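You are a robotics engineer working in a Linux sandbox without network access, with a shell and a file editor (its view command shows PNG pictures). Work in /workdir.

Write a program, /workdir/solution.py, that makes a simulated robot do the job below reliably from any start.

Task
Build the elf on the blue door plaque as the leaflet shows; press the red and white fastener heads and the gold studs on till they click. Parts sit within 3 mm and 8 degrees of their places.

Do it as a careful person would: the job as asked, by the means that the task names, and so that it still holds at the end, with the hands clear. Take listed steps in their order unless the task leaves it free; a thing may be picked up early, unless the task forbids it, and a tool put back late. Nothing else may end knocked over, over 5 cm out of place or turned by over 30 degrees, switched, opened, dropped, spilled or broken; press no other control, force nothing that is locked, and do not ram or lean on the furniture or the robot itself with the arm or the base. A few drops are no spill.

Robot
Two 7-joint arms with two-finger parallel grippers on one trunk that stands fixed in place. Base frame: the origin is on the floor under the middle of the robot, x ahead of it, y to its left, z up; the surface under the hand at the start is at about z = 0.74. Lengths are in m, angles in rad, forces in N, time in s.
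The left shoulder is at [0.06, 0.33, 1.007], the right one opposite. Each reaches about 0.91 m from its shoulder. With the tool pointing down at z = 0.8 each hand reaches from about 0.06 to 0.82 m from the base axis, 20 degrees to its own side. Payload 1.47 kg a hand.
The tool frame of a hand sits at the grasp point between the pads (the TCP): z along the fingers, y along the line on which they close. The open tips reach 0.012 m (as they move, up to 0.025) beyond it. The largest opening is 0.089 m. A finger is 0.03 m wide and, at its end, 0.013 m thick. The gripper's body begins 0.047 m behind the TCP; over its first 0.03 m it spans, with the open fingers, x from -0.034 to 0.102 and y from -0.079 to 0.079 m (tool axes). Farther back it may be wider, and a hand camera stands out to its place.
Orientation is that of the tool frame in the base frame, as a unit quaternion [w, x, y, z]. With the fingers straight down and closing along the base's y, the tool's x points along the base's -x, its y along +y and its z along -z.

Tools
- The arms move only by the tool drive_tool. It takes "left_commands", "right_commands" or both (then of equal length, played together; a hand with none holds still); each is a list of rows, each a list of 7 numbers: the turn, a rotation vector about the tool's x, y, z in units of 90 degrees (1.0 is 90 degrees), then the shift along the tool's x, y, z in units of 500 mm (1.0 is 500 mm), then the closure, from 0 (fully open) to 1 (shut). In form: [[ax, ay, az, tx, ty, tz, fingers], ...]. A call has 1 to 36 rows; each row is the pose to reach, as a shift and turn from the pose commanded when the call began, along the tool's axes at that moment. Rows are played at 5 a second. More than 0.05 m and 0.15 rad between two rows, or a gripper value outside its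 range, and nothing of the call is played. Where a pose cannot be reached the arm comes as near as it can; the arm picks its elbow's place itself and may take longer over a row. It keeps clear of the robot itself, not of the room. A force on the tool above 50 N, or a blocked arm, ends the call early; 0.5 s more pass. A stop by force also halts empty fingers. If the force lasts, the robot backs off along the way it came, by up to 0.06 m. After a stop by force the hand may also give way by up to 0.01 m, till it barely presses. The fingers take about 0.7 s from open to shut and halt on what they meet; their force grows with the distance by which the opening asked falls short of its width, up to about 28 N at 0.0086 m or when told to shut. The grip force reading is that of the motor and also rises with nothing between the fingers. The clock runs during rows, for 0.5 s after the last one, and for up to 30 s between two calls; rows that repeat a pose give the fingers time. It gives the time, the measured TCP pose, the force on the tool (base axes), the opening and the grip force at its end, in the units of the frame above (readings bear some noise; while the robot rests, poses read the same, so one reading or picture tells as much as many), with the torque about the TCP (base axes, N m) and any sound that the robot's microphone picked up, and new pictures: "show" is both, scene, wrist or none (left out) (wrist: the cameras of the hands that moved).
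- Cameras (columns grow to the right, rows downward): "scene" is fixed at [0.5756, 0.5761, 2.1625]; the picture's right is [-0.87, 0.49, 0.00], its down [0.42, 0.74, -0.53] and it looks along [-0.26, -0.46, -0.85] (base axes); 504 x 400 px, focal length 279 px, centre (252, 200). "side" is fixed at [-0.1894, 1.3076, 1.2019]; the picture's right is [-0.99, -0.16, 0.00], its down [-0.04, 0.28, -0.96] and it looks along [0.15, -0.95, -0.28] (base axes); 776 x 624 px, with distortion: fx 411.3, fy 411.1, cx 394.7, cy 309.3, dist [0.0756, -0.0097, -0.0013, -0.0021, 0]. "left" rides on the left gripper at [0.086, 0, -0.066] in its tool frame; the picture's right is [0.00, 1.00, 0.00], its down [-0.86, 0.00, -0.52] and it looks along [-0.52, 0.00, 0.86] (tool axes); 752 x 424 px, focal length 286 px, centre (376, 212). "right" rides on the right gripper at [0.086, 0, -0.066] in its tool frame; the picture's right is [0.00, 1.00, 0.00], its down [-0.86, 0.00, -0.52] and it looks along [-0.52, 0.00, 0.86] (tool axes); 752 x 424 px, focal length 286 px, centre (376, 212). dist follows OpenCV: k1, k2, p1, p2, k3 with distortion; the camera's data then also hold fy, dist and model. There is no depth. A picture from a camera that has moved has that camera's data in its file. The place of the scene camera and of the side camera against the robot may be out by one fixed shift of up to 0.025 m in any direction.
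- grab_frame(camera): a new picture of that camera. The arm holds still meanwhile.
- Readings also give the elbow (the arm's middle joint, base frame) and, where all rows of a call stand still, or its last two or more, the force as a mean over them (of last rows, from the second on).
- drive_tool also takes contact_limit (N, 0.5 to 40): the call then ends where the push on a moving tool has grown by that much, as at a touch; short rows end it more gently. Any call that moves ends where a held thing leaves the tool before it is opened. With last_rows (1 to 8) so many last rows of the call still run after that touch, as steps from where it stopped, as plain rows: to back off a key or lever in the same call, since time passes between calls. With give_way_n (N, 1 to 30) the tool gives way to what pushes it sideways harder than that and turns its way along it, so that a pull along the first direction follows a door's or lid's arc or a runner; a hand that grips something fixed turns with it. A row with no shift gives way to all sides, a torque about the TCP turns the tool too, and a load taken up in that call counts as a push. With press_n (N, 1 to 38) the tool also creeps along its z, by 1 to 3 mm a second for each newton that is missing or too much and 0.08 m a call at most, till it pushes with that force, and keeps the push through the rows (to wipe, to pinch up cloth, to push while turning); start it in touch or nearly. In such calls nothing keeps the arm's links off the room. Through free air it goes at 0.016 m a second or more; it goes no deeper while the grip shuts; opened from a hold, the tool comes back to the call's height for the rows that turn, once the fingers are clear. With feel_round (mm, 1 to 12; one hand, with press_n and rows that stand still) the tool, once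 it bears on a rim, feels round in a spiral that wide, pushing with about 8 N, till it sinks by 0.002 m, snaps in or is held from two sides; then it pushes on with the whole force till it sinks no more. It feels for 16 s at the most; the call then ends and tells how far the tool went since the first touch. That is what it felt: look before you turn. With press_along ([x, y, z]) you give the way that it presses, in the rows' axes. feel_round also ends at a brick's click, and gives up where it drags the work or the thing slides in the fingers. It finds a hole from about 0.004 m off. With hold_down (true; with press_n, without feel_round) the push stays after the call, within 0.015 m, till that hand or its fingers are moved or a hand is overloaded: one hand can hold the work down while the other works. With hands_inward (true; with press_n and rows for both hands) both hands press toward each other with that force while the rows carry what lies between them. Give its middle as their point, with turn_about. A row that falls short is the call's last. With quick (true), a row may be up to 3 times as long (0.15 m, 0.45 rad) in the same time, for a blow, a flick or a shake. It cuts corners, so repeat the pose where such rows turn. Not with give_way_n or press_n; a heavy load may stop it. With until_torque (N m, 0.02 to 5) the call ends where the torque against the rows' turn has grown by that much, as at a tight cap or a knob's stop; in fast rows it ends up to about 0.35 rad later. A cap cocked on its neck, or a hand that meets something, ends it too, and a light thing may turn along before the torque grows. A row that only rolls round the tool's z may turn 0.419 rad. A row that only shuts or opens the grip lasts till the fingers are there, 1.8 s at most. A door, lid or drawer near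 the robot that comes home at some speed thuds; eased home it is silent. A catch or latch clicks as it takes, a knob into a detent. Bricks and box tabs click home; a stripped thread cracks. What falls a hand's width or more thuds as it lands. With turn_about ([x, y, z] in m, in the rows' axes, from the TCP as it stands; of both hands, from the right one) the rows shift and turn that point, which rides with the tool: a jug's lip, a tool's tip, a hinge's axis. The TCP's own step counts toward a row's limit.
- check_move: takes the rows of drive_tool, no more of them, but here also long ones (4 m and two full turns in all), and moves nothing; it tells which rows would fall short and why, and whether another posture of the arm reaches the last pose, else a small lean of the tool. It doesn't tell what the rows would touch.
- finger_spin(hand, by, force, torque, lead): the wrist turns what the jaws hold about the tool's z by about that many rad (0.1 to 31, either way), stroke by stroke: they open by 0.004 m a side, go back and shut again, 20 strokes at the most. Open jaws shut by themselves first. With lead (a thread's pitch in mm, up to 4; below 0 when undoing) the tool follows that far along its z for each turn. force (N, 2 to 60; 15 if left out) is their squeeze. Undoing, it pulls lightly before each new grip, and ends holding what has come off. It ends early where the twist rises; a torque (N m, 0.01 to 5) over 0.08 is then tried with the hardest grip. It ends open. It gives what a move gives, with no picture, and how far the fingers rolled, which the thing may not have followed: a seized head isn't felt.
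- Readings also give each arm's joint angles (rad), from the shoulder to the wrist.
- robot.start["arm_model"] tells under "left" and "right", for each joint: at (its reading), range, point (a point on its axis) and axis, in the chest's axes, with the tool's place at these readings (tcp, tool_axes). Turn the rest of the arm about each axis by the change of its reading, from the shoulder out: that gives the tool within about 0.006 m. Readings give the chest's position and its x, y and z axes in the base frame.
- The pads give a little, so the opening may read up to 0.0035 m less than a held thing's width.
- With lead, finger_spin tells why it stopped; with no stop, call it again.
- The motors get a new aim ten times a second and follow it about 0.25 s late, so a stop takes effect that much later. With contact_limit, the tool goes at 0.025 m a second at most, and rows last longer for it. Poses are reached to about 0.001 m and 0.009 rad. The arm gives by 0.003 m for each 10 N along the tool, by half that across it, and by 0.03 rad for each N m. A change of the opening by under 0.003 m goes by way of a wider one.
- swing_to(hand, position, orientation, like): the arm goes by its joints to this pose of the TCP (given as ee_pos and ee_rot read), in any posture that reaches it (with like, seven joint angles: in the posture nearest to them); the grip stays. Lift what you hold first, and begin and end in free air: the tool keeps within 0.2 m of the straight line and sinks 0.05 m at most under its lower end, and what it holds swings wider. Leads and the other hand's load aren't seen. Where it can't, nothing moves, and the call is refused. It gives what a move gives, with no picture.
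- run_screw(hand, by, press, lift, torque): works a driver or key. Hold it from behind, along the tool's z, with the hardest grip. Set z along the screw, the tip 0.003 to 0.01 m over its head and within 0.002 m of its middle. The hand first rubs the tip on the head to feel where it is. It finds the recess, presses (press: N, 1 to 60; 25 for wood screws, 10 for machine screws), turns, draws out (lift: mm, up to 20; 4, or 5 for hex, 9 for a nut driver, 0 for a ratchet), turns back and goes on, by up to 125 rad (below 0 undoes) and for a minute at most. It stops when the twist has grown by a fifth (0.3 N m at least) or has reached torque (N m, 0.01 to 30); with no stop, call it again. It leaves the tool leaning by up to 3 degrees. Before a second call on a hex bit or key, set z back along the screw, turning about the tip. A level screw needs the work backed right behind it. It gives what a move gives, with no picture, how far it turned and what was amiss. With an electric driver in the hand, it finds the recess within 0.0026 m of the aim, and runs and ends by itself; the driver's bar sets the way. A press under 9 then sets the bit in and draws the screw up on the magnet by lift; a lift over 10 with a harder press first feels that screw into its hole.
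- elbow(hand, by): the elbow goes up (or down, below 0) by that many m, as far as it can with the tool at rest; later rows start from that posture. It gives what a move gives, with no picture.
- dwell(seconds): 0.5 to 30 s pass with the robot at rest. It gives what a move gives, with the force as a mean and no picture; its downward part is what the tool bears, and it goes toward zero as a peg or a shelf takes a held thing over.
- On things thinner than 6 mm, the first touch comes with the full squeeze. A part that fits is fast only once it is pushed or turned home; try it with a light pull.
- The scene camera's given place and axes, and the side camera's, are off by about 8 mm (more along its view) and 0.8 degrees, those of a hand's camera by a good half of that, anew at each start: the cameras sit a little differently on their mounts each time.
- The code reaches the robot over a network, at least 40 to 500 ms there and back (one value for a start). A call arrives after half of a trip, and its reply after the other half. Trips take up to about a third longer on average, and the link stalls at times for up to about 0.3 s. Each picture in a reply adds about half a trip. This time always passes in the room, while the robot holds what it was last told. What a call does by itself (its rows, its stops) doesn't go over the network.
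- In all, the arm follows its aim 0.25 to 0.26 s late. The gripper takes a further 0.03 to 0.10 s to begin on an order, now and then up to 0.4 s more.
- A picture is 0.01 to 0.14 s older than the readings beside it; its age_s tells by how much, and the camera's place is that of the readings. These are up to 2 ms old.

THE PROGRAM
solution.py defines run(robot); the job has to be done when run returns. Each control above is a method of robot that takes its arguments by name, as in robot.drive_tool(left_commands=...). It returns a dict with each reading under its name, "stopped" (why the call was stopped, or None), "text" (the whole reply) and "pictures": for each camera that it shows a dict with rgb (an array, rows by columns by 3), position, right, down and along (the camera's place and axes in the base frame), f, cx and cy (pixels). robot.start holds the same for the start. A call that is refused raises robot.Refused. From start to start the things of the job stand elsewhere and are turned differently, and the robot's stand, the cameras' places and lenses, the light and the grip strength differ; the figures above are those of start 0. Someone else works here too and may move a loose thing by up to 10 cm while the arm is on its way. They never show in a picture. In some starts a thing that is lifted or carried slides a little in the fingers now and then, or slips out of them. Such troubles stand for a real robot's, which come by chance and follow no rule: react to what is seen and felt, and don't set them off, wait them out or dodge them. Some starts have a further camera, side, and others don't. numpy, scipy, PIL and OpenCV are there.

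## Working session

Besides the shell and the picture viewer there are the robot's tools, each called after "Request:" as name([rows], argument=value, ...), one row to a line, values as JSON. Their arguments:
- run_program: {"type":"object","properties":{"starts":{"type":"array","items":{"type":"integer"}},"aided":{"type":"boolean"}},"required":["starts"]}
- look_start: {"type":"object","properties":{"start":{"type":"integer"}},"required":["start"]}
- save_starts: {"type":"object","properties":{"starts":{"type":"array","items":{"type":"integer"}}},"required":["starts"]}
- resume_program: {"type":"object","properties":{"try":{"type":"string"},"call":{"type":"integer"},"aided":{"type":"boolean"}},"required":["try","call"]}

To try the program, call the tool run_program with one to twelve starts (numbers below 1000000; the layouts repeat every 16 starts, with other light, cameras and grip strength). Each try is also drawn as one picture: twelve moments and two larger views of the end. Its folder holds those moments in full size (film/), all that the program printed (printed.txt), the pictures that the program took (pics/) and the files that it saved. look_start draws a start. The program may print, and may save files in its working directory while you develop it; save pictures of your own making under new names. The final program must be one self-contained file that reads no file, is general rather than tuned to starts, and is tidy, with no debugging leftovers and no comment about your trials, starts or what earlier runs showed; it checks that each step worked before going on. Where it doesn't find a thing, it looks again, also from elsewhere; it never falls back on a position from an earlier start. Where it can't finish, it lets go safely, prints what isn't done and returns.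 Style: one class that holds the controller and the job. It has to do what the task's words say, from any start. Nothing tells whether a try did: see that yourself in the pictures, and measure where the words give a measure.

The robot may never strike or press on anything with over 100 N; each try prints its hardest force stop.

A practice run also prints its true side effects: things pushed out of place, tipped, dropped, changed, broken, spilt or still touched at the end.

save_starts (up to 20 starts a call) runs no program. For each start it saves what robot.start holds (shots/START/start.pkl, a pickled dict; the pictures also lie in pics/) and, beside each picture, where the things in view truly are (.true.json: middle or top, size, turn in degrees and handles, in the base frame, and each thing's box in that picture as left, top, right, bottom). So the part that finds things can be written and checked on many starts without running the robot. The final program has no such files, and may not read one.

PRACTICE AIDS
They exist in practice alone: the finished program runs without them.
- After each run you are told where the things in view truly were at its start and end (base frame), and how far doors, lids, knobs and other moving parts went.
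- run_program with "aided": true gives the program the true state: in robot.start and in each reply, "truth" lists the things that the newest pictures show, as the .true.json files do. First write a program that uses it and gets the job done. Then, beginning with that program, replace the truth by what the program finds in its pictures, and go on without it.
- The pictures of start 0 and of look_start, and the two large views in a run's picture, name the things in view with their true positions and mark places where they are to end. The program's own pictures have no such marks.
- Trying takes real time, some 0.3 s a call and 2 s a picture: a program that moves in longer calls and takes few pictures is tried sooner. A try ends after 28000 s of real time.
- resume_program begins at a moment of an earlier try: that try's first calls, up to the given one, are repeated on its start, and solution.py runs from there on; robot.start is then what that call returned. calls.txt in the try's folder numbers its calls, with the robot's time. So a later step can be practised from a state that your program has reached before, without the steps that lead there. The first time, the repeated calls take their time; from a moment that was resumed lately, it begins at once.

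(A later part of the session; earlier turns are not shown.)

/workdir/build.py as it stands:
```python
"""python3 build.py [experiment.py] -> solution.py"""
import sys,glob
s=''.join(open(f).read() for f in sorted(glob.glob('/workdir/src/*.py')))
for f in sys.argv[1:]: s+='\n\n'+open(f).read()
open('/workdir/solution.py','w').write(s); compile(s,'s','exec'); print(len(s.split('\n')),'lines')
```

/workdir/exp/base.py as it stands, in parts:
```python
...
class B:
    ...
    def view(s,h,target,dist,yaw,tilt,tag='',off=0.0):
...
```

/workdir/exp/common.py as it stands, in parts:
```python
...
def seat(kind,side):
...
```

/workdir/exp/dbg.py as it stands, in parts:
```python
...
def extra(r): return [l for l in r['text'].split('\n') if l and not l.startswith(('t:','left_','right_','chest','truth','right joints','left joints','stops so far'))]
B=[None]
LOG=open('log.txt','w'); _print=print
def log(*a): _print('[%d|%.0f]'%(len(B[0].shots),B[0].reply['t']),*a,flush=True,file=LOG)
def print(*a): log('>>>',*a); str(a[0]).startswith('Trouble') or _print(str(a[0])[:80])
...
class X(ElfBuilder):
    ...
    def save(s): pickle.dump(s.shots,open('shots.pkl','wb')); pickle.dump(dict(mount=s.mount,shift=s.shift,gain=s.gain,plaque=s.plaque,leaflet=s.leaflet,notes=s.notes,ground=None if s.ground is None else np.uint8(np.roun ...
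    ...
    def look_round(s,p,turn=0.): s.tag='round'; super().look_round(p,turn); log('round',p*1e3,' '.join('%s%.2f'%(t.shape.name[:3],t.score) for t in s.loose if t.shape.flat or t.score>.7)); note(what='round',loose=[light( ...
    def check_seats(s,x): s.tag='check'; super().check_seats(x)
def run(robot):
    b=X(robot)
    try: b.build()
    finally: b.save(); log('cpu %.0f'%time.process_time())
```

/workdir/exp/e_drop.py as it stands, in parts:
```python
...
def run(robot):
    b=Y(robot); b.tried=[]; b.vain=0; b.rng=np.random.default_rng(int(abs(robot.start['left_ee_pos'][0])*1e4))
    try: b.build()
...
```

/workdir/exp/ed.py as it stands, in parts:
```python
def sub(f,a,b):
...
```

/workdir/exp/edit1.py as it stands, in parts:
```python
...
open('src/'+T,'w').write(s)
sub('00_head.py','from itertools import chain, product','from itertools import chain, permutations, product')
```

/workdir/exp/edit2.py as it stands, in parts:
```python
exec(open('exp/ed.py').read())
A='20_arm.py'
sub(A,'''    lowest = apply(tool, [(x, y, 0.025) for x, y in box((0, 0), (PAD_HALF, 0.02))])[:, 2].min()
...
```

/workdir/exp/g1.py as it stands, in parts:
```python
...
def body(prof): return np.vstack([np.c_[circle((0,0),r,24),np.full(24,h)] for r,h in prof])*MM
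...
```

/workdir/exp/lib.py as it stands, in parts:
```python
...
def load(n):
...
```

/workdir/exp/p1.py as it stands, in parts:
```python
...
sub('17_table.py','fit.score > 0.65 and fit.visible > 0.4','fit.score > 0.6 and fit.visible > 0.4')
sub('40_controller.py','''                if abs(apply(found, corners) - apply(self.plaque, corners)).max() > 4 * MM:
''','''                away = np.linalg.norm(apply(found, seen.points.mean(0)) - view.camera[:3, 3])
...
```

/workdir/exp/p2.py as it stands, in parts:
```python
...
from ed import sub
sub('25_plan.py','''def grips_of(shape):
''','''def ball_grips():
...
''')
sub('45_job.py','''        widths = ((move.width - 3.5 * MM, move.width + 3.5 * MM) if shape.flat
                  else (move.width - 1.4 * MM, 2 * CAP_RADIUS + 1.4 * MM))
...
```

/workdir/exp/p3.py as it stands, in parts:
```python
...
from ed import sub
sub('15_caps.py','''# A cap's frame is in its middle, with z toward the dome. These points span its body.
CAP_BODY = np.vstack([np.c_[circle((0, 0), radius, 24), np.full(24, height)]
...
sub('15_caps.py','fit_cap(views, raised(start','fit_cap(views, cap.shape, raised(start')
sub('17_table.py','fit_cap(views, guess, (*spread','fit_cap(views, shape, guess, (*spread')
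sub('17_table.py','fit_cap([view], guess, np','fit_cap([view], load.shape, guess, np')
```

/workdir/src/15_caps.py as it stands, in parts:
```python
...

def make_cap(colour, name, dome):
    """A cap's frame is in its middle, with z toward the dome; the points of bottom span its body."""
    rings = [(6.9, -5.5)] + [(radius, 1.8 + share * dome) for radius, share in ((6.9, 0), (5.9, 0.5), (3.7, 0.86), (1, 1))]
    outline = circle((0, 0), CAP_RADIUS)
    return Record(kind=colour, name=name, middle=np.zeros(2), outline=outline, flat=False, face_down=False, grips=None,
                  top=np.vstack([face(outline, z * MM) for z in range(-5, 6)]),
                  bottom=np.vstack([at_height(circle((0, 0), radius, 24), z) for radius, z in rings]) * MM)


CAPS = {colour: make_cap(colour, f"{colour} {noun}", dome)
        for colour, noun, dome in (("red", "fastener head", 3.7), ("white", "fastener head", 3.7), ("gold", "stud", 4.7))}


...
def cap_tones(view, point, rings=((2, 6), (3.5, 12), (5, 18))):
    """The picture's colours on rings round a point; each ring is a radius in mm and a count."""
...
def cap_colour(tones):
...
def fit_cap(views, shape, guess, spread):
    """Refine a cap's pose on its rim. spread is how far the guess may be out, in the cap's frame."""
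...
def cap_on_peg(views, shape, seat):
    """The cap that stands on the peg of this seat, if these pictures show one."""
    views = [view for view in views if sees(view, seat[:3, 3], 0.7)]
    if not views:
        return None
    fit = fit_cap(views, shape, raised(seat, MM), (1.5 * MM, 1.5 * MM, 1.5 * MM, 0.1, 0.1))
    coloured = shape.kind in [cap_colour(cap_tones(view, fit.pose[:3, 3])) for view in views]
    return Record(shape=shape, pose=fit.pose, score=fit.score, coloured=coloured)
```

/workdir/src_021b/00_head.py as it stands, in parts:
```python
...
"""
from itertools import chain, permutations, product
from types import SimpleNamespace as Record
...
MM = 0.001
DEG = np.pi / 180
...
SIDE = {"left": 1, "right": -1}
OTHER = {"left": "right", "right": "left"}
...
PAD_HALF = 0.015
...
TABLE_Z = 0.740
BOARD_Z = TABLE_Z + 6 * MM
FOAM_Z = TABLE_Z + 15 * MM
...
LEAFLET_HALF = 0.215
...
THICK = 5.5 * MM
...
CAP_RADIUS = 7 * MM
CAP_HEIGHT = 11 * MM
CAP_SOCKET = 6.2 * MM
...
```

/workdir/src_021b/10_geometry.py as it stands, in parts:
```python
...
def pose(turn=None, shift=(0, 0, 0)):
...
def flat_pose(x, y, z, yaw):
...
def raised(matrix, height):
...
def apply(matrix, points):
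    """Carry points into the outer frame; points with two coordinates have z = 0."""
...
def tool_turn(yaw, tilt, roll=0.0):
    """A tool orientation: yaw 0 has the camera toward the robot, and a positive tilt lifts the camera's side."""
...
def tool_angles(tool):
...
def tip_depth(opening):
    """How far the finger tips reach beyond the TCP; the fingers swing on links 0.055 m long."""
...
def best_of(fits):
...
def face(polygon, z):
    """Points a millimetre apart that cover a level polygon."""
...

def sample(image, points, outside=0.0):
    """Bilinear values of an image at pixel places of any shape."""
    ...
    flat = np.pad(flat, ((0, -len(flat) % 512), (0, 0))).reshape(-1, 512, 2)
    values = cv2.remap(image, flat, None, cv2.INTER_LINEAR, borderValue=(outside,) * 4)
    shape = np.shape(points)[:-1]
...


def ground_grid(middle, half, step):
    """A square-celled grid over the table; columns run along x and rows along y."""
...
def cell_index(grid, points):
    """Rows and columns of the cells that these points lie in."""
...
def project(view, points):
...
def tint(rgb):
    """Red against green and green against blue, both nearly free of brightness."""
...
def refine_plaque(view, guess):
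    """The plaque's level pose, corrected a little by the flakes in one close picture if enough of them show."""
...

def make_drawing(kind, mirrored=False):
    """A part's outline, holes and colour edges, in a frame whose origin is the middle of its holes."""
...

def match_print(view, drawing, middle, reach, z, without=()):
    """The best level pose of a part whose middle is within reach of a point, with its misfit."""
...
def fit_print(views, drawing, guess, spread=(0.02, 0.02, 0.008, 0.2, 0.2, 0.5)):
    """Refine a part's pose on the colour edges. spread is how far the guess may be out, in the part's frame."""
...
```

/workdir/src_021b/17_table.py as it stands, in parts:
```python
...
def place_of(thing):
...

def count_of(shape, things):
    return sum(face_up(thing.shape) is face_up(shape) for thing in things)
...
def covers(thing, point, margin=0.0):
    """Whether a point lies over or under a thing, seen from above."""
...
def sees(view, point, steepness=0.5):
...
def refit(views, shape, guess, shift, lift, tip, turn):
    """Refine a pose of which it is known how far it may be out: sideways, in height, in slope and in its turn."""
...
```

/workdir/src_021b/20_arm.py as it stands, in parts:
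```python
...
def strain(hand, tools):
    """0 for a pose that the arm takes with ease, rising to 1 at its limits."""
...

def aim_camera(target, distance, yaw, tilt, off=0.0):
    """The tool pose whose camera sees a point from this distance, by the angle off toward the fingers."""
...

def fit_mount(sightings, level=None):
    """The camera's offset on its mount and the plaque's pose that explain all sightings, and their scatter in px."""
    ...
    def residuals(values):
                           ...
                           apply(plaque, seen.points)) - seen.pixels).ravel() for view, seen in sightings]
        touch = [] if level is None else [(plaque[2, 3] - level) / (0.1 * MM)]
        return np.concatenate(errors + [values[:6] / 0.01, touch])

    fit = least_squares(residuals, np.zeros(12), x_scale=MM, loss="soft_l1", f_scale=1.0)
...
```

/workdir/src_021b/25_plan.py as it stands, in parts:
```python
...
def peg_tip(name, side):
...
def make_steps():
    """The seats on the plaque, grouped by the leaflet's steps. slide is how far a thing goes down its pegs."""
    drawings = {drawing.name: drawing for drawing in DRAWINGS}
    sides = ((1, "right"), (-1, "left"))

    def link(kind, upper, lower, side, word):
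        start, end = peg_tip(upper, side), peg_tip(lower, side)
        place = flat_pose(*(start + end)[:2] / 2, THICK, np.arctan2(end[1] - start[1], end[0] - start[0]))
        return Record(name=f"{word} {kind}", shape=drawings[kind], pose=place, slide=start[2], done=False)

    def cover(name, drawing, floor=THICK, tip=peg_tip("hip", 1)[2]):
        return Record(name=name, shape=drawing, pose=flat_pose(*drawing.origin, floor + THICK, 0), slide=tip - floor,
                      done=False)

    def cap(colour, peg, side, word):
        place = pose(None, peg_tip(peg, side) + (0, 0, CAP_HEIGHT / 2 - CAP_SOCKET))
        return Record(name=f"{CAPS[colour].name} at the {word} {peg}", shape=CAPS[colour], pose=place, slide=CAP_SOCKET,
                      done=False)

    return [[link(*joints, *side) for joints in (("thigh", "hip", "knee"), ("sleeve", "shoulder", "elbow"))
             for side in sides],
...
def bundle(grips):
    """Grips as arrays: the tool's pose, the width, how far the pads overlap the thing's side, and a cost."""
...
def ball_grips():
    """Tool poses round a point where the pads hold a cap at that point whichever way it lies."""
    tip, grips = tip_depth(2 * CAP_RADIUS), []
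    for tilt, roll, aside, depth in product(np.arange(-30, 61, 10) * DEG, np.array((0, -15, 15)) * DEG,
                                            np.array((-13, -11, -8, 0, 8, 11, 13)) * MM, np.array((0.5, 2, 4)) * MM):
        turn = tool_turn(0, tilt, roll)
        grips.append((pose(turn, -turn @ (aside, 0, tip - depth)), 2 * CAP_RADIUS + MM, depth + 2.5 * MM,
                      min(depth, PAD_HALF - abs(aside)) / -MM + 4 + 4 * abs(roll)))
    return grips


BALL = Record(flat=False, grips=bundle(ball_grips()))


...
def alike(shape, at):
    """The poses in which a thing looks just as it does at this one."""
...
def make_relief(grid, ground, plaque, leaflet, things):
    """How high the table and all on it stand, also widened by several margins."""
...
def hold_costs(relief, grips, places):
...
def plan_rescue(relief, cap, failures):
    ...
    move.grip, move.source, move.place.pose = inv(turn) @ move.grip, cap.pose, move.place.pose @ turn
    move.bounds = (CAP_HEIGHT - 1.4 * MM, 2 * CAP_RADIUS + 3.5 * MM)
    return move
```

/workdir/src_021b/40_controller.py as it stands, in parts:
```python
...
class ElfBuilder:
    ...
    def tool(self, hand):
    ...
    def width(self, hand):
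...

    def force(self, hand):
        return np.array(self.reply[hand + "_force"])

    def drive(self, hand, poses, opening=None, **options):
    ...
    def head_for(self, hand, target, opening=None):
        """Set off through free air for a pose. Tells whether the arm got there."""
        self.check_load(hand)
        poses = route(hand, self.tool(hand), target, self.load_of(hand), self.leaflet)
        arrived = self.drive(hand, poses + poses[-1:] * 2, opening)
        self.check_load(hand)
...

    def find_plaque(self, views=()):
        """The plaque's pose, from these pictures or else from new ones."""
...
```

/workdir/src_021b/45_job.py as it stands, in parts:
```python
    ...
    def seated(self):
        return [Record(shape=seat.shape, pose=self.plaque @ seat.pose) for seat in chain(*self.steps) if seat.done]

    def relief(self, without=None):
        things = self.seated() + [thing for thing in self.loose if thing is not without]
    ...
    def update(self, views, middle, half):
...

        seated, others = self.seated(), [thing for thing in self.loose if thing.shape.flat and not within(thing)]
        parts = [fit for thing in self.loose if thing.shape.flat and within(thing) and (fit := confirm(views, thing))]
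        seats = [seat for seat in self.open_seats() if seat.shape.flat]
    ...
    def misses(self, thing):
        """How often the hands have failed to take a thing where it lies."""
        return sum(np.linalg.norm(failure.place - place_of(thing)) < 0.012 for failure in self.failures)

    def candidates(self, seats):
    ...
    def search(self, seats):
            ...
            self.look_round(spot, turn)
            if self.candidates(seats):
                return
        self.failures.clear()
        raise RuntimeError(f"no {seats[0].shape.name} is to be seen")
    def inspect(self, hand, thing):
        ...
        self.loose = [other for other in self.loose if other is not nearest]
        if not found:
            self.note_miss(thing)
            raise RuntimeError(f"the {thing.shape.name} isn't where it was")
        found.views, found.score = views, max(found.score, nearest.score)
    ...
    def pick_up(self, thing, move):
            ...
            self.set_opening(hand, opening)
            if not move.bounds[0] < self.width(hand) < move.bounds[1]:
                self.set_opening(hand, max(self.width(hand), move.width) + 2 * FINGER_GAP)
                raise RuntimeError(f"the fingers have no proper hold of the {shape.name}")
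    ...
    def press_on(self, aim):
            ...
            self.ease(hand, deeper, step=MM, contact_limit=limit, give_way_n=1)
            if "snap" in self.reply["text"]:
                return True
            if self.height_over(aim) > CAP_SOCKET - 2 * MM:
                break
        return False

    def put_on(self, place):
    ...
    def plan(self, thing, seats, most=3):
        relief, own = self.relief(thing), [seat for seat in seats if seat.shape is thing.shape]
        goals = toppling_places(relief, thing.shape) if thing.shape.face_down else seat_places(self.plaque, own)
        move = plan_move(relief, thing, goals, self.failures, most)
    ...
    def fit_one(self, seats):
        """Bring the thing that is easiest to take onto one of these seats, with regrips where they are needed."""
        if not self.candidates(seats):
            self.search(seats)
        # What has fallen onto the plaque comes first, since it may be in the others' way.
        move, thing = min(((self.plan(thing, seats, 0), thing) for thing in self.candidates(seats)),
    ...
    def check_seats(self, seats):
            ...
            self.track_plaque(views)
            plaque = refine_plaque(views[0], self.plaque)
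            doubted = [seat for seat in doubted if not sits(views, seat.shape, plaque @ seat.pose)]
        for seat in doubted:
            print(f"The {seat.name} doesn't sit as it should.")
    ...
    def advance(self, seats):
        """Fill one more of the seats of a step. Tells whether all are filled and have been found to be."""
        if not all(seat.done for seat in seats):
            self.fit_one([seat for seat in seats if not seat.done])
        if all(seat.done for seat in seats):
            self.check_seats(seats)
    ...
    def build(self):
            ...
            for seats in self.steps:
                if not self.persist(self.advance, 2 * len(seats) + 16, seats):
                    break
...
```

```bash
cd /workdir && cat > /tmp/e2.py <<'E'
exec(open('/workdir/exp/ed.py').read())
sub('15_caps.py','''    """The cap that stands on the peg of this seat, if these pictures show one."""
    views = [view for view in views if sees(view, seat[:3, 3], 0.7)]
    if not views:
        return None
    fit = fit_cap(views, shape, raised(seat, MM), (1.5 * MM, 1.5 * MM, 1.5 * MM, 0.1, 0.1))
    coloured = shape.kind in [cap_colour(cap_tones(view, fit.pose[:3, 3])) for view in views]
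    return Record(shape=shape, pose=fit.pose, score=fit.score, coloured=coloured)
''','''    """Whether a cap of the right kind stands on the peg of this seat."""
    fit = fit_cap(views, shape, raised(seat, MM), (1.5 * MM, 1.5 * MM, 1.5 * MM, 0.1, 0.1))
    colours = [cap_colour(cap_tones(view, fit.pose[:3, 3])) for view in views]
    return fit.score > 0.45 and shape.kind in colours and np.linalg.norm((fit.pose - seat)[:2, 3]) < 3 * MM
''')
sub('00_head.py','from itertools import chain, permutations, product','from itertools import chain, permutations, product, takewhile')
sub('25_plan.py','''    def link(kind, upper, lower, side, word):
        start, end = peg_tip(upper, side), peg_tip(lower, side)
        place = flat_pose(*(start + end)[:2] / 2, THICK, np.arctan2(end[1] - start[1], end[0] - start[0]))
        return Record(name=f"{word} {kind}", shape=drawings[kind], pose=place, slide=start[2], done=False)

    def cover(name, drawing, floor=THICK, tip=peg_tip("hip", 1)[2]):
        return Record(name=name, shape=drawing, pose=flat_pose(*drawing.origin, floor + THICK, 0), slide=tip - floor,
                      done=False)

    def cap(colour, peg, side, word):
        place = pose(None, peg_tip(peg, side) + (0, 0, CAP_HEIGHT / 2 - CAP_SOCKET))
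        return Record(name=f"{CAPS[colour].name} at the {word} {peg}", shape=CAPS[colour], pose=place, slide=CAP_SOCKET,
                      done=False)
''','''    def seat(name, shape, place, slide):
        return Record(name=name, shape=shape, pose=place, slide=slide, done=False, perched=False)

    def link(kind, upper, lower, side, word):
        start, end = peg_tip(upper, side), peg_tip(lower, side)
        place = flat_pose(*(start + end)[:2] / 2, THICK, np.arctan2(end[1] - start[1], end[0] - start[0]))
        return seat(f"{word} {kind}", drawings[kind], place, start[2])

    def cover(name, drawing, floor=THICK, tip=peg_tip("hip", 1)[2]):
        return seat(name, drawing, flat_pose(*drawing.origin, floor + THICK, 0), tip - floor)

    def cap(colour, peg, side, word):
        place = pose(None, peg_tip(peg, side) + (0, 0, CAP_HEIGHT / 2 - CAP_SOCKET))
        return seat(f"{CAPS[colour].name} at the {word} {peg}", CAPS[colour], place, CAP_SOCKET)
''')
sub('25_plan.py','''    """The seats on the plaque, grouped by the leaflet's steps. slide is how far a thing goes down its pegs."""
''','''    """The seats on the plaque, grouped by the leaflet's steps.

    slide is how far a thing goes down its pegs; perched tells of a cap that has fallen onto its peg by itself.
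    """
''')
sub('25_plan.py','''    for tilt, roll, aside, depth in product(np.arange(-30, 61, 10) * DEG, np.array((0, -15, 15)) * DEG,
                                            np.array((-13, -11, -8, 0, 8, 11, 13)) * MM, np.array((0.5, 2, 4)) * MM):
        turn = tool_turn(0, tilt, roll)
        grips.append((pose(turn, -turn @ (aside, 0, tip - depth)), 2 * CAP_RADIUS + MM, depth + 2.5 * MM,
                      min(depth, PAD_HALF - abs(aside)) / -MM + 4 + 4 * abs(roll)))
    return grips


BALL = Record(flat=False, grips=bundle(ball_grips()))
''','''    asides, depths = np.array((-13, -11, -8, 0, 8, 11, 13)) * MM, np.array((-3, -1.5, 0.5, 2, 4)) * MM
    for tilt, roll, aside, depth in product(np.arange(-30, 61, 10), (0, -15, 15), asides, depths):
        turn = tool_turn(0, tilt * DEG, roll * DEG)
        grips.append((pose(turn, -turn @ (aside, 0, tip - depth)), 2 * CAP_RADIUS + MM, max(depth, MM) + 2.5 * MM,
                      4 - min(depth, 3 * depth, PAD_HALF - abs(aside)) / MM + abs(roll) / 15))
    return grips


def press_poses():
    """Tool poses in a cap's frame where the ends of the shut fingers bear on its dome."""
    turns = [(tool_turn(0, tilt * DEG), abs(tilt) / 10) for tilt in (-10, 0, 10, 20)]
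    return [(pose(turn, -turn @ (aside * MM, 0, tip_depth(0) + CAP_HEIGHT / 2 + 0.5 * MM)), 0, 0, cost + abs(aside) / 10)
            for turn, cost in turns for aside in (-9, 0, 9)]


BALL = Record(flat=False, grips=bundle(ball_grips()))
PRESS = Record(flat=False, grips=bundle(press_poses()))
''')
sub('25_plan.py','''    move.bounds = (CAP_HEIGHT - 1.4 * MM, 2 * CAP_RADIUS + 3.5 * MM)
    return move
''','''    move.bounds = (9 * MM, 2 * CAP_RADIUS + 3.5 * MM)
    return move


def plan_press(relief, seat):
    """The hand and the tool's pose to bear on the cap on this seat, with room to go deeper should there be none."""
    places = [Record(pose=raised(at, -3 * MM), cost=0.0, seat=None) for at in alike(PRESS, seat)]
    costs, which = hold_costs(relief, PRESS.grips, places)
    if costs.min() == np.inf:
        raise RuntimeError("there is no room to press on the cap")
    hand, number = np.unravel_index((costs + PRESS.grips.costs).argmin(), costs.shape)
    return list(SIDE)[hand], raised(places[which[hand, number]].pose, 3 * MM) @ PRESS.grips.tools[number]
''')
sub('45_job.py','''        return [Record(shape=seat.shape, pose=self.plaque @ seat.pose) for seat in chain(*self.steps) if seat.done]
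''','''        return [Record(shape=seat.shape, pose=self.plaque @ seat.pose) for seat in chain(*self.steps)
                if seat.done or seat.perched]
''')
sub('45_job.py','''        seated, others = self.seated(), [thing for thing in self.loose if thing.shape.flat and not within(thing)]
''','''        for seat in takewhile(lambda seat: not seat.shape.flat, self.open_seats()):
            at = self.plaque @ seat.pose
            if all(sees(view, at[:3, 3], 0.7) for view in views):
                seat.perched = cap_on_peg(views, seat.shape, at)
        seated, others = self.seated(), [thing for thing in self.loose if thing.shape.flat and not within(thing)]
''')
sub('45_job.py','''            if self.candidates(seats):
                return
        self.failures.clear()''','''            if self.candidates(seats) or any(seat.perched for seat in seats):
                return
        self.failures.clear()''')
sub('45_job.py','''        if not found:
            self.note_miss(thing)
''','''        if not found or any(covers(other, place_of(found)) for other in self.seated() if not other.shape.flat):
            self.note_miss(thing)
''')
sub('45_job.py','''            if not move.bounds[0] < self.width(hand) < move.bounds[1]:
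''','''            if self.clicked() or not move.bounds[0] < self.width(hand) < move.bounds[1]:
''')
sub('45_job.py','''        self.check_load(hand)
        self.failures.pop()
''','''        self.check_load(hand)
        self.failures = [failure for failure in self.failures if not same_spot(failure.place, thing)]
''')
sub('45_job.py','''        return sum(np.linalg.norm(failure.place - place_of(thing)) < 0.012 for failure in self.failures)
''','''        return sum(same_spot(failure.place, thing) for failure in self.failures)
''')
sub('17_table.py','''def count_of(shape, things):''','''def same_spot(place, thing):
    return np.linalg.norm(place - place_of(thing)) < 0.012


def count_of(shape, things):''')
sub('40_controller.py','''    def force(self, hand):
        return np.array(self.reply[hand + "_force"])
''','''    def clicked(self):
        return "snap" in self.reply["text"]
''')
sub('45_job.py','''            if "snap" in self.reply["text"]:
                return True
            if self.height_over(aim) > CAP_SOCKET - 2 * MM:
                break
        return False
''','''            if self.clicked():
                return True
            if self.height_over(aim) > CAP_SOCKET - 2 * MM:
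                break
        if self.height_over(aim) < 1.5 * MM:
            # It may be fast all the same, and the hand would then lift the plaque by it.
            self.last_place = aim[:3, 3]
            self.let_go()
            raise RuntimeError("a cap went down its peg with no click")
        return False

    def press_home(self, seat):
        """Press on a cap that has fallen onto its peg; it is fast if it clicks, or bears the push at a seated one's height."""
        seat.perched, at = False, self.plaque @ seat.pose
        hand, bearing = plan_press(self.relief(), at)
        self.last_place = at[:3, 3]
        self.park(OTHER[hand])
        self.travel(hand, raised(bearing, 0.02), 0)
        self.ease(hand, raised(bearing, 6 * MM), step=5 * MM, contact_limit=4)
        self.ease(hand, raised(bearing, -7 * MM), step=MM, contact_limit=10)
        seat.done = self.clicked() or abs(self.tool(hand)[2, 3] - bearing[2, 3]) < 2.3 * MM
        self.rise(hand)
        if not seat.done:
            raise RuntimeError(f"the {seat.name} doesn't press home")
''')
sub('45_job.py','''        relief, own = self.relief(thing), [seat for seat in seats if seat.shape is thing.shape]
''','''        relief, own = self.relief(thing), [seat for seat in seats if seat.shape is thing.shape and not seat.perched]
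''')
sub('45_job.py','''        if not self.candidates(seats):
            self.search(seats)
        # What has''','''        # What has''')
sub('45_job.py','''        if not all(seat.done for seat in seats):
            self.fit_one([seat for seat in seats if not seat.done])
''','''        waiting = [seat for seat in seats if not seat.done]
        if perched := [seat for seat in waiting if seat.perched]:
            self.press_home(perched[0])
        elif self.candidates(waiting):
            self.fit_one(waiting)
        elif waiting:
            self.search(waiting)
''')
E
python3 /tmp/e2.py; grep -n "self.force\|\.force(" src/*.py exp/dbg.py
```

```text
(no output)
```

```bash
cd /workdir && cat > /tmp/e3.py <<'E'
exec(open('/workdir/exp/ed.py').read())
sub('45_job.py','''            at = self.plaque @ seat.pose
            if all(sees(view, at[:3, 3], 0.7) for view in views):
                seat.perched = cap_on_peg(views, seat.shape, at)
''','''            if all(sees(view, apply(self.plaque, seat.pose[:3, 3]), 0.7) for view in views):
                seat.perched = cap_on_peg(views, seat.shape, plaque @ seat.pose)
''')
sub('45_job.py','''        for seat in takewhile(lambda seat: not seat.shape.flat, self.open_seats()):
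''','''        plaque = refine_plaque(views[0], self.plaque)
        for seat in takewhile(lambda seat: not seat.shape.flat, self.open_seats()):
''')
sub('45_job.py','2 * len(seats) + 16','3 * len(seats) + 16')
E
python3 /tmp/e3.py; cat exp/fm.py; ls shots | head -30; cat > exp/pp.py <<'E'
exec(open('exp/lib.py').read())
for d in sorted(glob.glob('runs/01[5-9]_*/state.pkl')+glob.glob('runs/02*/state.pkl')):
    st=Record(**pickle.load(open(d,'rb'))); n=int(d.split('start')[1].split('/')[0])%16
    if n in globals().setdefault('seen',set()) or getattr(st,'ground',None) is None: continue
    seen.add(n)
    g=np.float32(st.ground)*MM+np.float32(TABLE_Z); half=(np.array(g.shape[::-1])-1)/2*MM; grid=ground_grid(st.corner+half,half-1e-7,MM)
    ST=make_steps(); out=[]
    for s in ST[3]:
        th=[Record(shape=x.shape,pose=st.plaque@x.pose) for x in chain(*ST[:4]) if x is not s]
        try:
            h,T=plan_press(make_relief(grid,g,st.plaque,st.leaflet,th),st.plaque@s.pose); out.append('%s%.0f/%.1f'%(h[0],tool_angles(T)[1]/DEG,strain(h,T)))
        except RuntimeError: out.append('NONE')
    print(n,st.plaque[:2,3],*out)
E
./py exp/pp.py
```

```text
exec(open('exp/lib.py').read())
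S,st,grid,ground,loose=world(int(sys.argv[1])); rng=np.random.default_rng(0)
steps=make_steps(); P=st.plaque
seated=[Record(shape=s.shape,pose=P@s.pose) for s in chain(*steps[:3])]+[Record(shape=s.shape,pose=P@s.pose) for s in steps[3][::2]]
relief=make_relief(grid,ground,P,st.leaflet,seated)
H=cv2.erode(relief.widened[0],disc(1))
cap=CAPS['red']; G=grips_of(cap)
def ball(depths):
    tip,grips=tip_depth(2*CAP_RADIUS),[]
    for tilt,aside,depth in product(np.arange(-60,61,10)*DEG,np.array((-13,-11,-9,-6,0,6,9,11,13))*MM,np.array(depths)*MM):
        turn=tool_turn(0,tilt); grips.append((pose(turn,-turn@(aside,0,tip-depth)),2*CAP_RADIUS+2*MM,depth,0))
    return bundle(grips)
Bs=[ball((2,4)),ball((0,)),ball((-2,))]
res=[]
while len(res)<int(sys.argv[2]):
    p=apply(P,rng.uniform(-1,1,2)*(0.15,0.17)); lying=rng.random()<.6; yaw=rng.uniform(0,6.28)
    T=cap_pose(p,yaw,np.pi/2*lying); pts=apply(T,CAP_BODY); lift=(H[cell_index(grid,pts)]-pts[:,2]).max(); T=raised(T,lift)
    if T[2,3]-(6.9 if lying else 5.5)*MM>H[cell_index(grid,p)]+MM:
        # slide off the edge it rests on
        fl=H[cell_index(grid,p)]; ok=False
        for r in np.arange(1,9)*MM:
            for w in heading(np.arange(12)*30*DEG):
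                q=p+(*(r*w),0); T=cap_pose((*q[:2],fl+(7 if lying else 5.6)*MM),yaw,np.pi/2*lying); pts=apply(T,CAP_BODY)
                if (H[cell_index(grid,pts)]<=pts[:,2]).all() and H[cell_index(grid,q)]>fl-MM: ok=True; break
            if ok: break
        if not ok: continue
    src=[Record(pose=a,cost=0.,seat=None) for a in alike(cap,T)]
    c=[hold_costs(relief,G,src)[0].min()]
    src=[Record(pose=a,cost=0.,seat=None) for a in alike(cap,pose(None,T[:3,3]))]
    c+=[hold_costs(relief,B,src)[0].min() if c[0]==np.inf else 0 for B in Bs]
    res.append((T,lying,c))
C=np.array([r[2] for r in res])==np.inf; L=np.array([r[1] for r in res])
print('infeasible',C.mean(0),'lying',C[L].mean(0),'upright',C[~L].mean(0),'all balls',C.all(1).mean())
r,c=cell_index(grid,P[:3,3]); im=cv2.applyColorMap(np.uint8(np.clip((H[r-170:r+170,c-200:c+200]-TABLE_Z)*6500,0,255)),cv2.COLORMAP_BONE); im=cv2.resize(im,None,fx=2.5,fy=2.5,interpolation=0)
for (T,ly,cc),k in zip(res,C):
    u=np.int32((cells(grid,T[:3,3])-(c-200,r-170))*2.5)
    if not k[0]: cv2.circle(im,tuple(u),2,(0,160,0),-1); continue
    col=(255,255,0) if not k[1] else (0,255,255) if not k[2] else (0,128,255) if not k[3] else (0,0,255)
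    cv2.circle(im,tuple(u),17,col,1)
    if ly: cv2.line(im,tuple(u),tuple(np.int32(u+17*T[:2,2])),col,1)
cv2.imwrite('v/a.png',im)
0
1
10
11
12
13
14
15
2
3
4
5
6
7
8
9
0 [0.55 0.03] l0/0.0 r0/0.1 l0/0.2 r0/0.3 l0/0.1 l0/0.2 l0/0.3 r0/0.4 l0/0.4 l0/0.5
2 [0.66 0.02] r0/0.7 l0/0.2 l0/0.0 r0/0.0 r0/0.0 l0/0.0 l0/0.0 r0/0.1 l0/0.2 r0/0.2
3 [ 0.61 -0.07] r0/0.0 r0/0.0 r0/0.2 l0/0.1 r0/0.1 l0/0.0 r0/0.3 l0/0.2 r0/0.4 l0/0.3
4 [0.65 0.03] r10/0.0 l0/0.0 l0/0.0 r0/0.1 r0/0.1 l0/0.0 l0/0.0 r0/0.1 l0/0.2 r0/0.3
5 [0.6  0.07] l0/0.0 l0/0.0 r0/0.1 l0/0.2 l0/0.0 l0/0.1 r0/0.2 l0/0.3 r0/0.3 l0/0.4
15 [0.72 0.12] l0/0.0 l0/0.3 l20/0.2 l20/0.3 l0/0.0 l10/0.0 l20/0.3 l20/0.6 NONE NONE
6 [0.59 0.04] r0/0.2 r0/0.0 l0/0.0 l0/0.0 l0/0.2 l0/0.0 l0/0.0 l0/0.5 l10/0.0 r10/0.6
9 [0.56 0.13] l0/0.1 l0/0.2 l-10/0.1 l0/0.4 r0/0.1 l0/0.3 l0/0.4 l0/0.5 l0/0.5 l0/0.5
12 [0.69 0.13] l0/0.6 l0/0.0 l0/0.0 l0/0.1 l0/0.6 l0/0.0 l0/0.1 l0/0.2 r0/0.2 l0/0.3
1 [0.6  0.08] l0/0.0 l0/0.0 r0/0.1 l0/0.2 l0/0.0 l0/0.1 r0/0.2 l0/0.3 r0/0.3 l0/0.4
7 [ 0.66 -0.07] r0/0.0 r0/0.7 r0/0.1 l0/0.0 r0/0.0 l10/0.0 r0/0.2 l0/0.0 r0/0.3 l0/0.1
8 [0.68 0.07] l0/0.0 l0/0.0 l-10/0.5 l10/0.2 l0/0.0 l0/0.3 l10/0.4 l20/0.3 l20/0.6 NONE
10 [0.67 0.12] l0/0.1 l0/0.0 l0/0.0 l0/0.1 l0/0.2 l0/0.0 l0/0.1 l0/0.2 r0/0.3 l0/0.4
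11 [ 0.6  -0.02] r0/0.0 l0/0.0 l0/0.1 r0/0.1 r0/0.1 l0/0.0 l0/0.2 r0/0.2 l0/0.4 r0/0.3
13 [0.61 0.03] l0/0.0 l0/0.0 l0/0.0 r0/0.1 r0/0.0 l0/0.0 l0/0.1 r0/0.2 l0/0.3 r0/0.4
14 [ 0.67 -0.02] r0/0.2 r10/0.0 l0/0.0 l0/0.0 r0/0.0 l0/0.6 l0/0.0 r0/0.0 l0/0.1 r0/0.1
```

```bash
cd /workdir && cat > /tmp/e3.py <<'E'
exec(open('/workdir/exp/ed.py').read())
sub('25_plan.py','for tilt in (-10, 0, 10, 20)]','for tilt in range(-10, 41, 10)]')
E
python3 /tmp/e3.py; ./py exp/pp.py | grep -E "^(15|8) "; python3 - <<'E'
s=open('/workdir/exp/dbg.py').read()
s=s.replace("    def check_seats(s,x)","""    def press_home(s,seat):
        s.tag='press'; T=plan_press(s.relief(),s.plaque@seat.pose); e=s.rise
        def r(h):
            if h==T[0] and s.tool(h)[2,3]<T[1][2,3]+8e-3: log('PRESSED',seat.name,s.clicked(),(s.tool(h)-T[1])[:3,3]*1e3,tool_angles(T[1])/DEG)
            e(h)
        s.rise=r
        try: super().press_home(seat)
        finally: del s.rise
    def advance(s,x):
        if s.reply['t']>LIMIT[0]: log('TIME CAP'); raise SystemExit
        return super().advance(x)
    def check_seats(s,x)""").replace("    try: b.build()\n","    try: b.build()\n    except SystemExit: _print('time cap')\n").replace("B=[None]","B=[None]; LIMIT=[2200]")
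open('/workdir/exp/dbg.py','w').write(s)
E
python3 build.py exp/dbg.py
```

```text
15 [0.72 0.12] l0/0.0 l0/0.3 l20/0.2 l20/0.3 l0/0.0 l10/0.0 l20/0.3 l20/0.6 l30/0.6 l40/0.8
8 [0.68 0.07] l0/0.0 l0/0.0 l-10/0.5 l10/0.2 l0/0.0 l0/0.3 l10/0.4 l20/0.3 l20/0.6 l30/0.5
2319 lines
```

```bash
cd /workdir && cat > exp/lint.py <<'E'
import ast,glob,re,collections
src={f:open(f).read() for f in sorted(glob.glob('/workdir/src/*.py'))}; s=''.join(src.values())
for f,t in src.items():
    for i,l in enumerate(t.split('\n'),1):
        if len(l)>120: print(f[-14:],i,len(l),l.strip())
T=ast.parse(s); words=collections.Counter(re.findall(r'\w+',s))
for n in ast.walk(T):
    if isinstance(n,ast.FunctionDef):
        if words[n.name]<2: print('unused def',n.name)
        used={x.id for x in ast.walk(n) if isinstance(x,ast.Name) and isinstance(x.ctx,ast.Load)}
        for a in n.args.args:
            if a.arg not in used and a.arg!='self': print('unused arg',n.name,a.arg)
        for x in ast.walk(n):
            if isinstance(x,ast.Name) and isinstance(x.ctx,ast.Store) and x.id not in used and x.id!='_': print('unused local',n.name,x.id)
for n in T.body:
    if isinstance(n,ast.Assign):
        for t in n.targets:
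            if isinstance(t,ast.Name) and words[t.id]<2: print('unused const',t.id)
import builtins
defined={x.id for x in ast.walk(T) if isinstance(x,ast.Name) and isinstance(x.ctx,ast.Store)}|{x.name for x in ast.walk(T) if isinstance(x,(ast.FunctionDef,ast.ClassDef,ast.ExceptHandler))}|{x.arg for x in ast.walk(T) if isinstance(x,ast.arg)}|{(x.asname or x.name) for x in ast.walk(T) if isinstance(x,ast.alias)}|set(dir(builtins))
print('undefined',{x.id for x in ast.walk(T) if isinstance(x,ast.Name)}-defined)
keys={k.arg for n in ast.walk(T) if isinstance(n,ast.Call) and getattr(n.func,'id','')=='Record' for k in n.keywords}
attrs={n.attr for n in ast.walk(T) if isinstance(n,ast.Attribute) and isinstance(n.ctx,ast.Load)}
print('unread fields',keys-attrs)
print('defaults',[(n.name,[a.arg for a in n.args.args[-len(n.args.defaults):]]) for n in ast.walk(T) if isinstance(n,ast.FunctionDef) and n.args.defaults])
E
python3 exp/lint.py
```

```text
10_geometry.py 355 124 return np.dstack([1.3 * np.tanh(tint(rgb) * np.float32([4, 2.5])), 0.45 * np.log(rgb.mean(-1) + 40)]).astype(np.float32)
src/15_caps.py 7 123 rings = [(6.9, -5.5)] + [(radius, 1.8 + share * dome) for radius, share in ((6.9, 0), (5.9, 0.5), (3.7, 0.86), (1, 1))]
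src/15_caps.py 15 122 for colour, noun, dome in (("red", "fastener head", 3.7), ("white", "fastener head", 3.7), ("gold", "stud", 4.7))}
rc/17_table.py 33 126 return [seat for number, seat in enumerate(seats) if count_of(seat.shape, seats[:number]) >= count_of(seat.shape, things)]
rc/17_table.py 113 130 shown, paint = sample(view.rgb, project(view, apply(expected, spots))), load.shape.rgb[cell_index(load.shape.grid, spots)]
rc/17_table.py 191 121 fit = best_of(fit_print([view], drawing, match.pose, (0.02, 0.02, 0.01, 0.3, 0.3, 0.5)) for match in matches)
rc/17_table.py 330 123 return foot @ pose(None, (0, across[np.convolve(edge, np.ones(int(2 * LEAFLET_HALF / (5 * MM))), "same").argmax()], 0))
src/25_plan.py 37 121 [cap(*joint, *side) for joint in (("red", "shoulder"), ("red", "hip"), ("white", "elbow"), ("white", "knee"),
src/25_plan.py 79 122 touched, held = ((places >= corner + min(span)) & (places <= corner + max(span)) for span in (ends, firm))
src/25_plan.py 140 121 return [(pose(turn, -turn @ (aside * MM, 0, tip_depth(0) + CAP_HEIGHT / 2 + 0.5 * MM)), 0, 0, cost + abs(aside) / 10)
/src/45_job.py 55 121 self.ground[index] = np.where(self.ground[index] > TABLE_Z + MM, np.where(foam[shown], FOAM_Z, BOARD_Z), TABLE_Z)
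/src/45_job.py 228 127 """Press on a cap that has fallen onto its peg; it is fast if it clicks, or bears the push at a seated one's height."""
unused def __init__
undefined set()
unread fields {None}
defaults [('pose', ['turn', 'shift']), ('tool_turn', ['roll']), ('circle', ['count']), ('along_outline', ['shift']), ('sample', ['outside']), ('plaque_from_flakes', ['guess', 'slack']), ('make_drawing', ['mirrored']), ('match_print', ['without']), ('fit_print', ['spread']), ('cap_tones', ['rings']), ('covers', ['margin']), ('sees', ['steepness']), ('confirm', ['relief']), ('clear_of_table', ['load']), ('parking', ['tilt']), ('aim_camera', ['off']), ('camera_pose', ['off']), ('fit_mount', ['level']), ('plan_move', ['most']), ('cover', ['floor', 'tip']), ('drive', ['opening']), ('head_for', ['opening']), ('travel', ['opening']), ('look_at', ['turn', 'tilt']), ('look_closely', ['turn']), ('find_plaque', ['views']), ('relief', ['without']), ('note_miss', ['tool']), ('look_round', ['turn']), ('plan', ['most'])]
```

```bash
cd /workdir && cat > /tmp/e4.py <<'E'
exec(open('/workdir/exp/ed.py').read())
sub('10_geometry.py','''    return np.dstack([1.3 * np.tanh(tint(rgb) * np.float32([4, 2.5])), 0.45 * np.log(rgb.mean(-1) + 40)]).astype(np.float32)
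''','''    return np.float32(np.dstack([1.3 * np.tanh(tint(rgb) * np.float32([4, 2.5])), 0.45 * np.log(rgb.mean(-1) + 40)]))
''')
sub('10_geometry.py','''def sample(image, points, outside=0.0):''','''def sample(image, points):''')
sub('10_geometry.py',', borderValue=(outside,) * 4)',')')
sub('15_caps.py','''    rings = [(6.9, -5.5)] + [(radius, 1.8 + share * dome) for radius, share in ((6.9, 0), (5.9, 0.5), (3.7, 0.86), (1, 1))]
''','''    rings = [(6.9, -5.5), (6.9, 1.8), (5.9, 1.8 + 0.5 * dome), (3.7, 1.8 + 0.86 * dome), (1, 1.8 + dome)]
''')
sub('15_caps.py','''CAPS = {colour: make_cap(colour, f"{colour} {noun}", dome)
        for colour, noun, dome in (("red", "fastener head", 3.7), ("white", "fastener head", 3.7), ("gold", "stud", 4.7))}
''','''CAPS = {"red": make_cap("red", "fastener head", 3.7), "white": make_cap("white", "fastener head", 3.7),
        "gold": make_cap("gold", "stud", 4.7)}
''')
sub('15_caps.py','''def make_cap(colour, name, dome):
    """A cap's frame is in its middle, with z toward the dome; the points of bottom span its body."""''','''def make_cap(colour, noun, dome):
    """A cap's frame is in its middle, with z toward the dome, which is so many mm high; bottom spans its body."""''')
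sub('15_caps.py','''    return Record(kind=colour, name=name, middle=np.zeros(2), outline=outline, flat=False, face_down=False, grips=None,
                  top=np.vstack([face(outline, z * MM) for z in range(-5, 6)]),
''','''    return Record(kind=colour, name=f"{colour} {noun}", middle=np.zeros(2), outline=outline, flat=False,
                  face_down=False, grips=None, top=np.vstack([face(outline, z * MM) for z in range(-5, 6)]),
''')
sub('17_table.py','''    return [seat for number, seat in enumerate(seats) if count_of(seat.shape, seats[:number]) >= count_of(seat.shape, things)]
''','''    return [seat for number, seat in enumerate(seats)
            if count_of(seat.shape, seats[:number]) >= count_of(seat.shape, things)]
''')
sub('17_table.py','''        shown, paint = sample(view.rgb, project(view, apply(expected, spots))), load.shape.rgb[cell_index(load.shape.grid, spots)]
''','''        shown = sample(view.rgb, project(view, apply(expected, spots)))
        paint = load.shape.rgb[cell_index(load.shape.grid, spots)]
''')
sub('17_table.py','''            fit = best_of(fit_print([view], drawing, match.pose, (0.02, 0.02, 0.01, 0.3, 0.3, 0.5)) for match in matches)
''','''            fit = best_of(refit([view], drawing, match.pose, 0.02, 0.01, 0.3, 0.5) for match in matches)
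''')
sub('17_table.py','''    return foot @ pose(None, (0, across[np.convolve(edge, np.ones(int(2 * LEAFLET_HALF / (5 * MM))), "same").argmax()], 0))
''','''    covered = np.convolve(edge, np.ones(int(2 * LEAFLET_HALF / (5 * MM))), "same")
    return foot @ pose(None, (0, across[covered.argmax()], 0))
''')
sub('25_plan.py','''    return [[link(*joints''','''    capped = (("red", "shoulder"), ("red", "hip"), ("white", "elbow"), ("white", "knee"), ("gold", "ankle"))
    return [[link(*joints''')
sub('25_plan.py','''            [cap(*joint, *side) for joint in (("red", "shoulder"), ("red", "hip"), ("white", "elbow"), ("white", "knee"),
                                              ("gold", "ankle")) for side in sides],
''','''            [cap(*joint, *side) for joint in capped for side in sides],
''')
sub('25_plan.py','''                touched, held = ((places >= corner + min(span)) & (places <= corner + max(span)) for span in (ends, firm))
''','''                touched, held = ((min(span) <= places) & (places <= max(span)) for span in corner + np.array((ends, firm)))
'''.replace("for span in corner + np.array((ends, firm)))","\n                                 for span in (corner + ends, corner + firm))").replace(" \n","\n"))
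sub('25_plan.py','''    turns = [(tool_turn(0, tilt * DEG), abs(tilt) / 10) for tilt in range(-10, 41, 10)]
    return [(pose(turn, -turn @ (aside * MM, 0, tip_depth(0) + CAP_HEIGHT / 2 + 0.5 * MM)), 0, 0, cost + abs(aside) / 10)
            for turn, cost in turns for aside in (-9, 0, 9)]
''','''    back = tip_depth(0) + CAP_HEIGHT / 2 + 0.5 * MM
    return [(pose(tool_turn(0, tilt * DEG)) @ pose(None, (aside * MM, 0, -back)), 0, 0, (abs(tilt) + abs(aside)) / 10)
            for tilt in range(-10, 41, 10) for aside in (-9, 0, 9)]
''')
sub('45_job.py','''        self.ground[index] = np.where(self.ground[index] > TABLE_Z + MM, np.where(foam[shown], FOAM_Z, BOARD_Z), TABLE_Z)
''','''        on_board = self.ground[index] > TABLE_Z + MM
        self.ground[index] = np.where(on_board, np.where(foam[shown], FOAM_Z, BOARD_Z), TABLE_Z)
''')
sub('45_job.py','''"""Press on a cap that has fallen onto its peg; it is fast if it clicks, or bears the push at a seated one's height."""''','''"""Press on a cap that has fallen onto its peg. One that has clicked before bears the push at its seat."""''')
sub('20_arm.py','def fit_mount(sightings, level=None):','def fit_mount(sightings):')
sub('20_arm.py','''        touch = [] if level is None else [(plaque[2, 3] - level) / (0.1 * MM)]
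        return np.concatenate(errors + [values[:6] / 0.01, touch])
''','''        return np.concatenate(errors + [values[:6] / 0.01])
''')
sub('20_arm.py','def aim_camera(target, distance, yaw, tilt, off=0.0):','def aim_camera(target, distance, yaw, tilt, off):')
sub('10_geometry.py','def make_drawing(kind, mirrored=False):','def make_drawing(kind, mirrored):')
sub('10_geometry.py','def match_print(view, drawing, middle, reach, z, without=()):','def match_print(view, drawing, middle, reach, z, without):')
sub('40_controller.py','def find_plaque(self, views=()):','def find_plaque(self, views):')
E
python3 /tmp/e4.py; python3 exp/lint.py | head -3; grep -n "outside\b" src/*.py | head; grep -n "find_plaque(" src/*.py; sed -n 80,84p src/25_plan.py
cat > exp/e_peg.py <<'E'
class Y(X):
    def put_on(s,P):
        sh=s.load.shape; h=s.load.hand
        if not sh.flat and s.count<2 and s.rng.random()<.25:
            s.count+=1; aim=s.line_up(P,np.zeros(2)); log('DROP',sh.name,aim[:3,3]*1e3,0); s.set_opening(h,s.width(h)+.006); s.set_opening(h,0); s.check_load(h)
        super().put_on(P)
def run(robot):
    b=Y(robot); b.count=0; b.rng=np.random.default_rng(int(abs(robot.start['left_ee_pos'][0])*1e4))
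    try: b.build()
    except SystemExit: _print('time cap')
    finally: b.save(); log('cpu %.0f'%time.process_time())
E
python3 build.py exp/dbg.py exp/e_peg.py; ./py exp/pp.py | head -2
```

```text
unused def __init__
undefined set()
unread fields {None}
src/10_geometry.py:300:    names = ["outside"] + list(PAINT)
src/15_caps.py:93:    # The edge of a cap's shadow changes no hue and is brighter outside, so it counts for little.
src/40_controller.py:150:    def find_plaque(self, views):
src/45_job.py:20:        self.plaque, views = self.find_plaque(views), []
                                 for span in (corner + ends, corner + firm))
                if not (held & square).any():
                    continue
                far, near = high[touched].max(), low[touched].min()
                contacts = places[held & square & (high - low > far - near - 0.4 * MM)]
2336 lines
0 [0.55 0.03] l0/0.0 r0/0.1 l0/0.2 r0/0.3 l0/0.1 l0/0.2 l0/0.3 r0/0.4 l0/0.4 l0/0.5
2 [0.66 0.02] r0/0.7 l0/0.2 l0/0.0 r0/0.0 r0/0.0 l0/0.0 l0/0.0 r0/0.1 l0/0.2 r0/0.2Traceback (most recent call last):
  File "/workdir/exp/pp.py", line 13, in <module>
    print(n,st.plaque[:2,3],*out)
    ~~~~~^^^^^^^^^^^^^^^^^^^^^^^^
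BrokenPipeError: [Errno 32] Broken pipe
```

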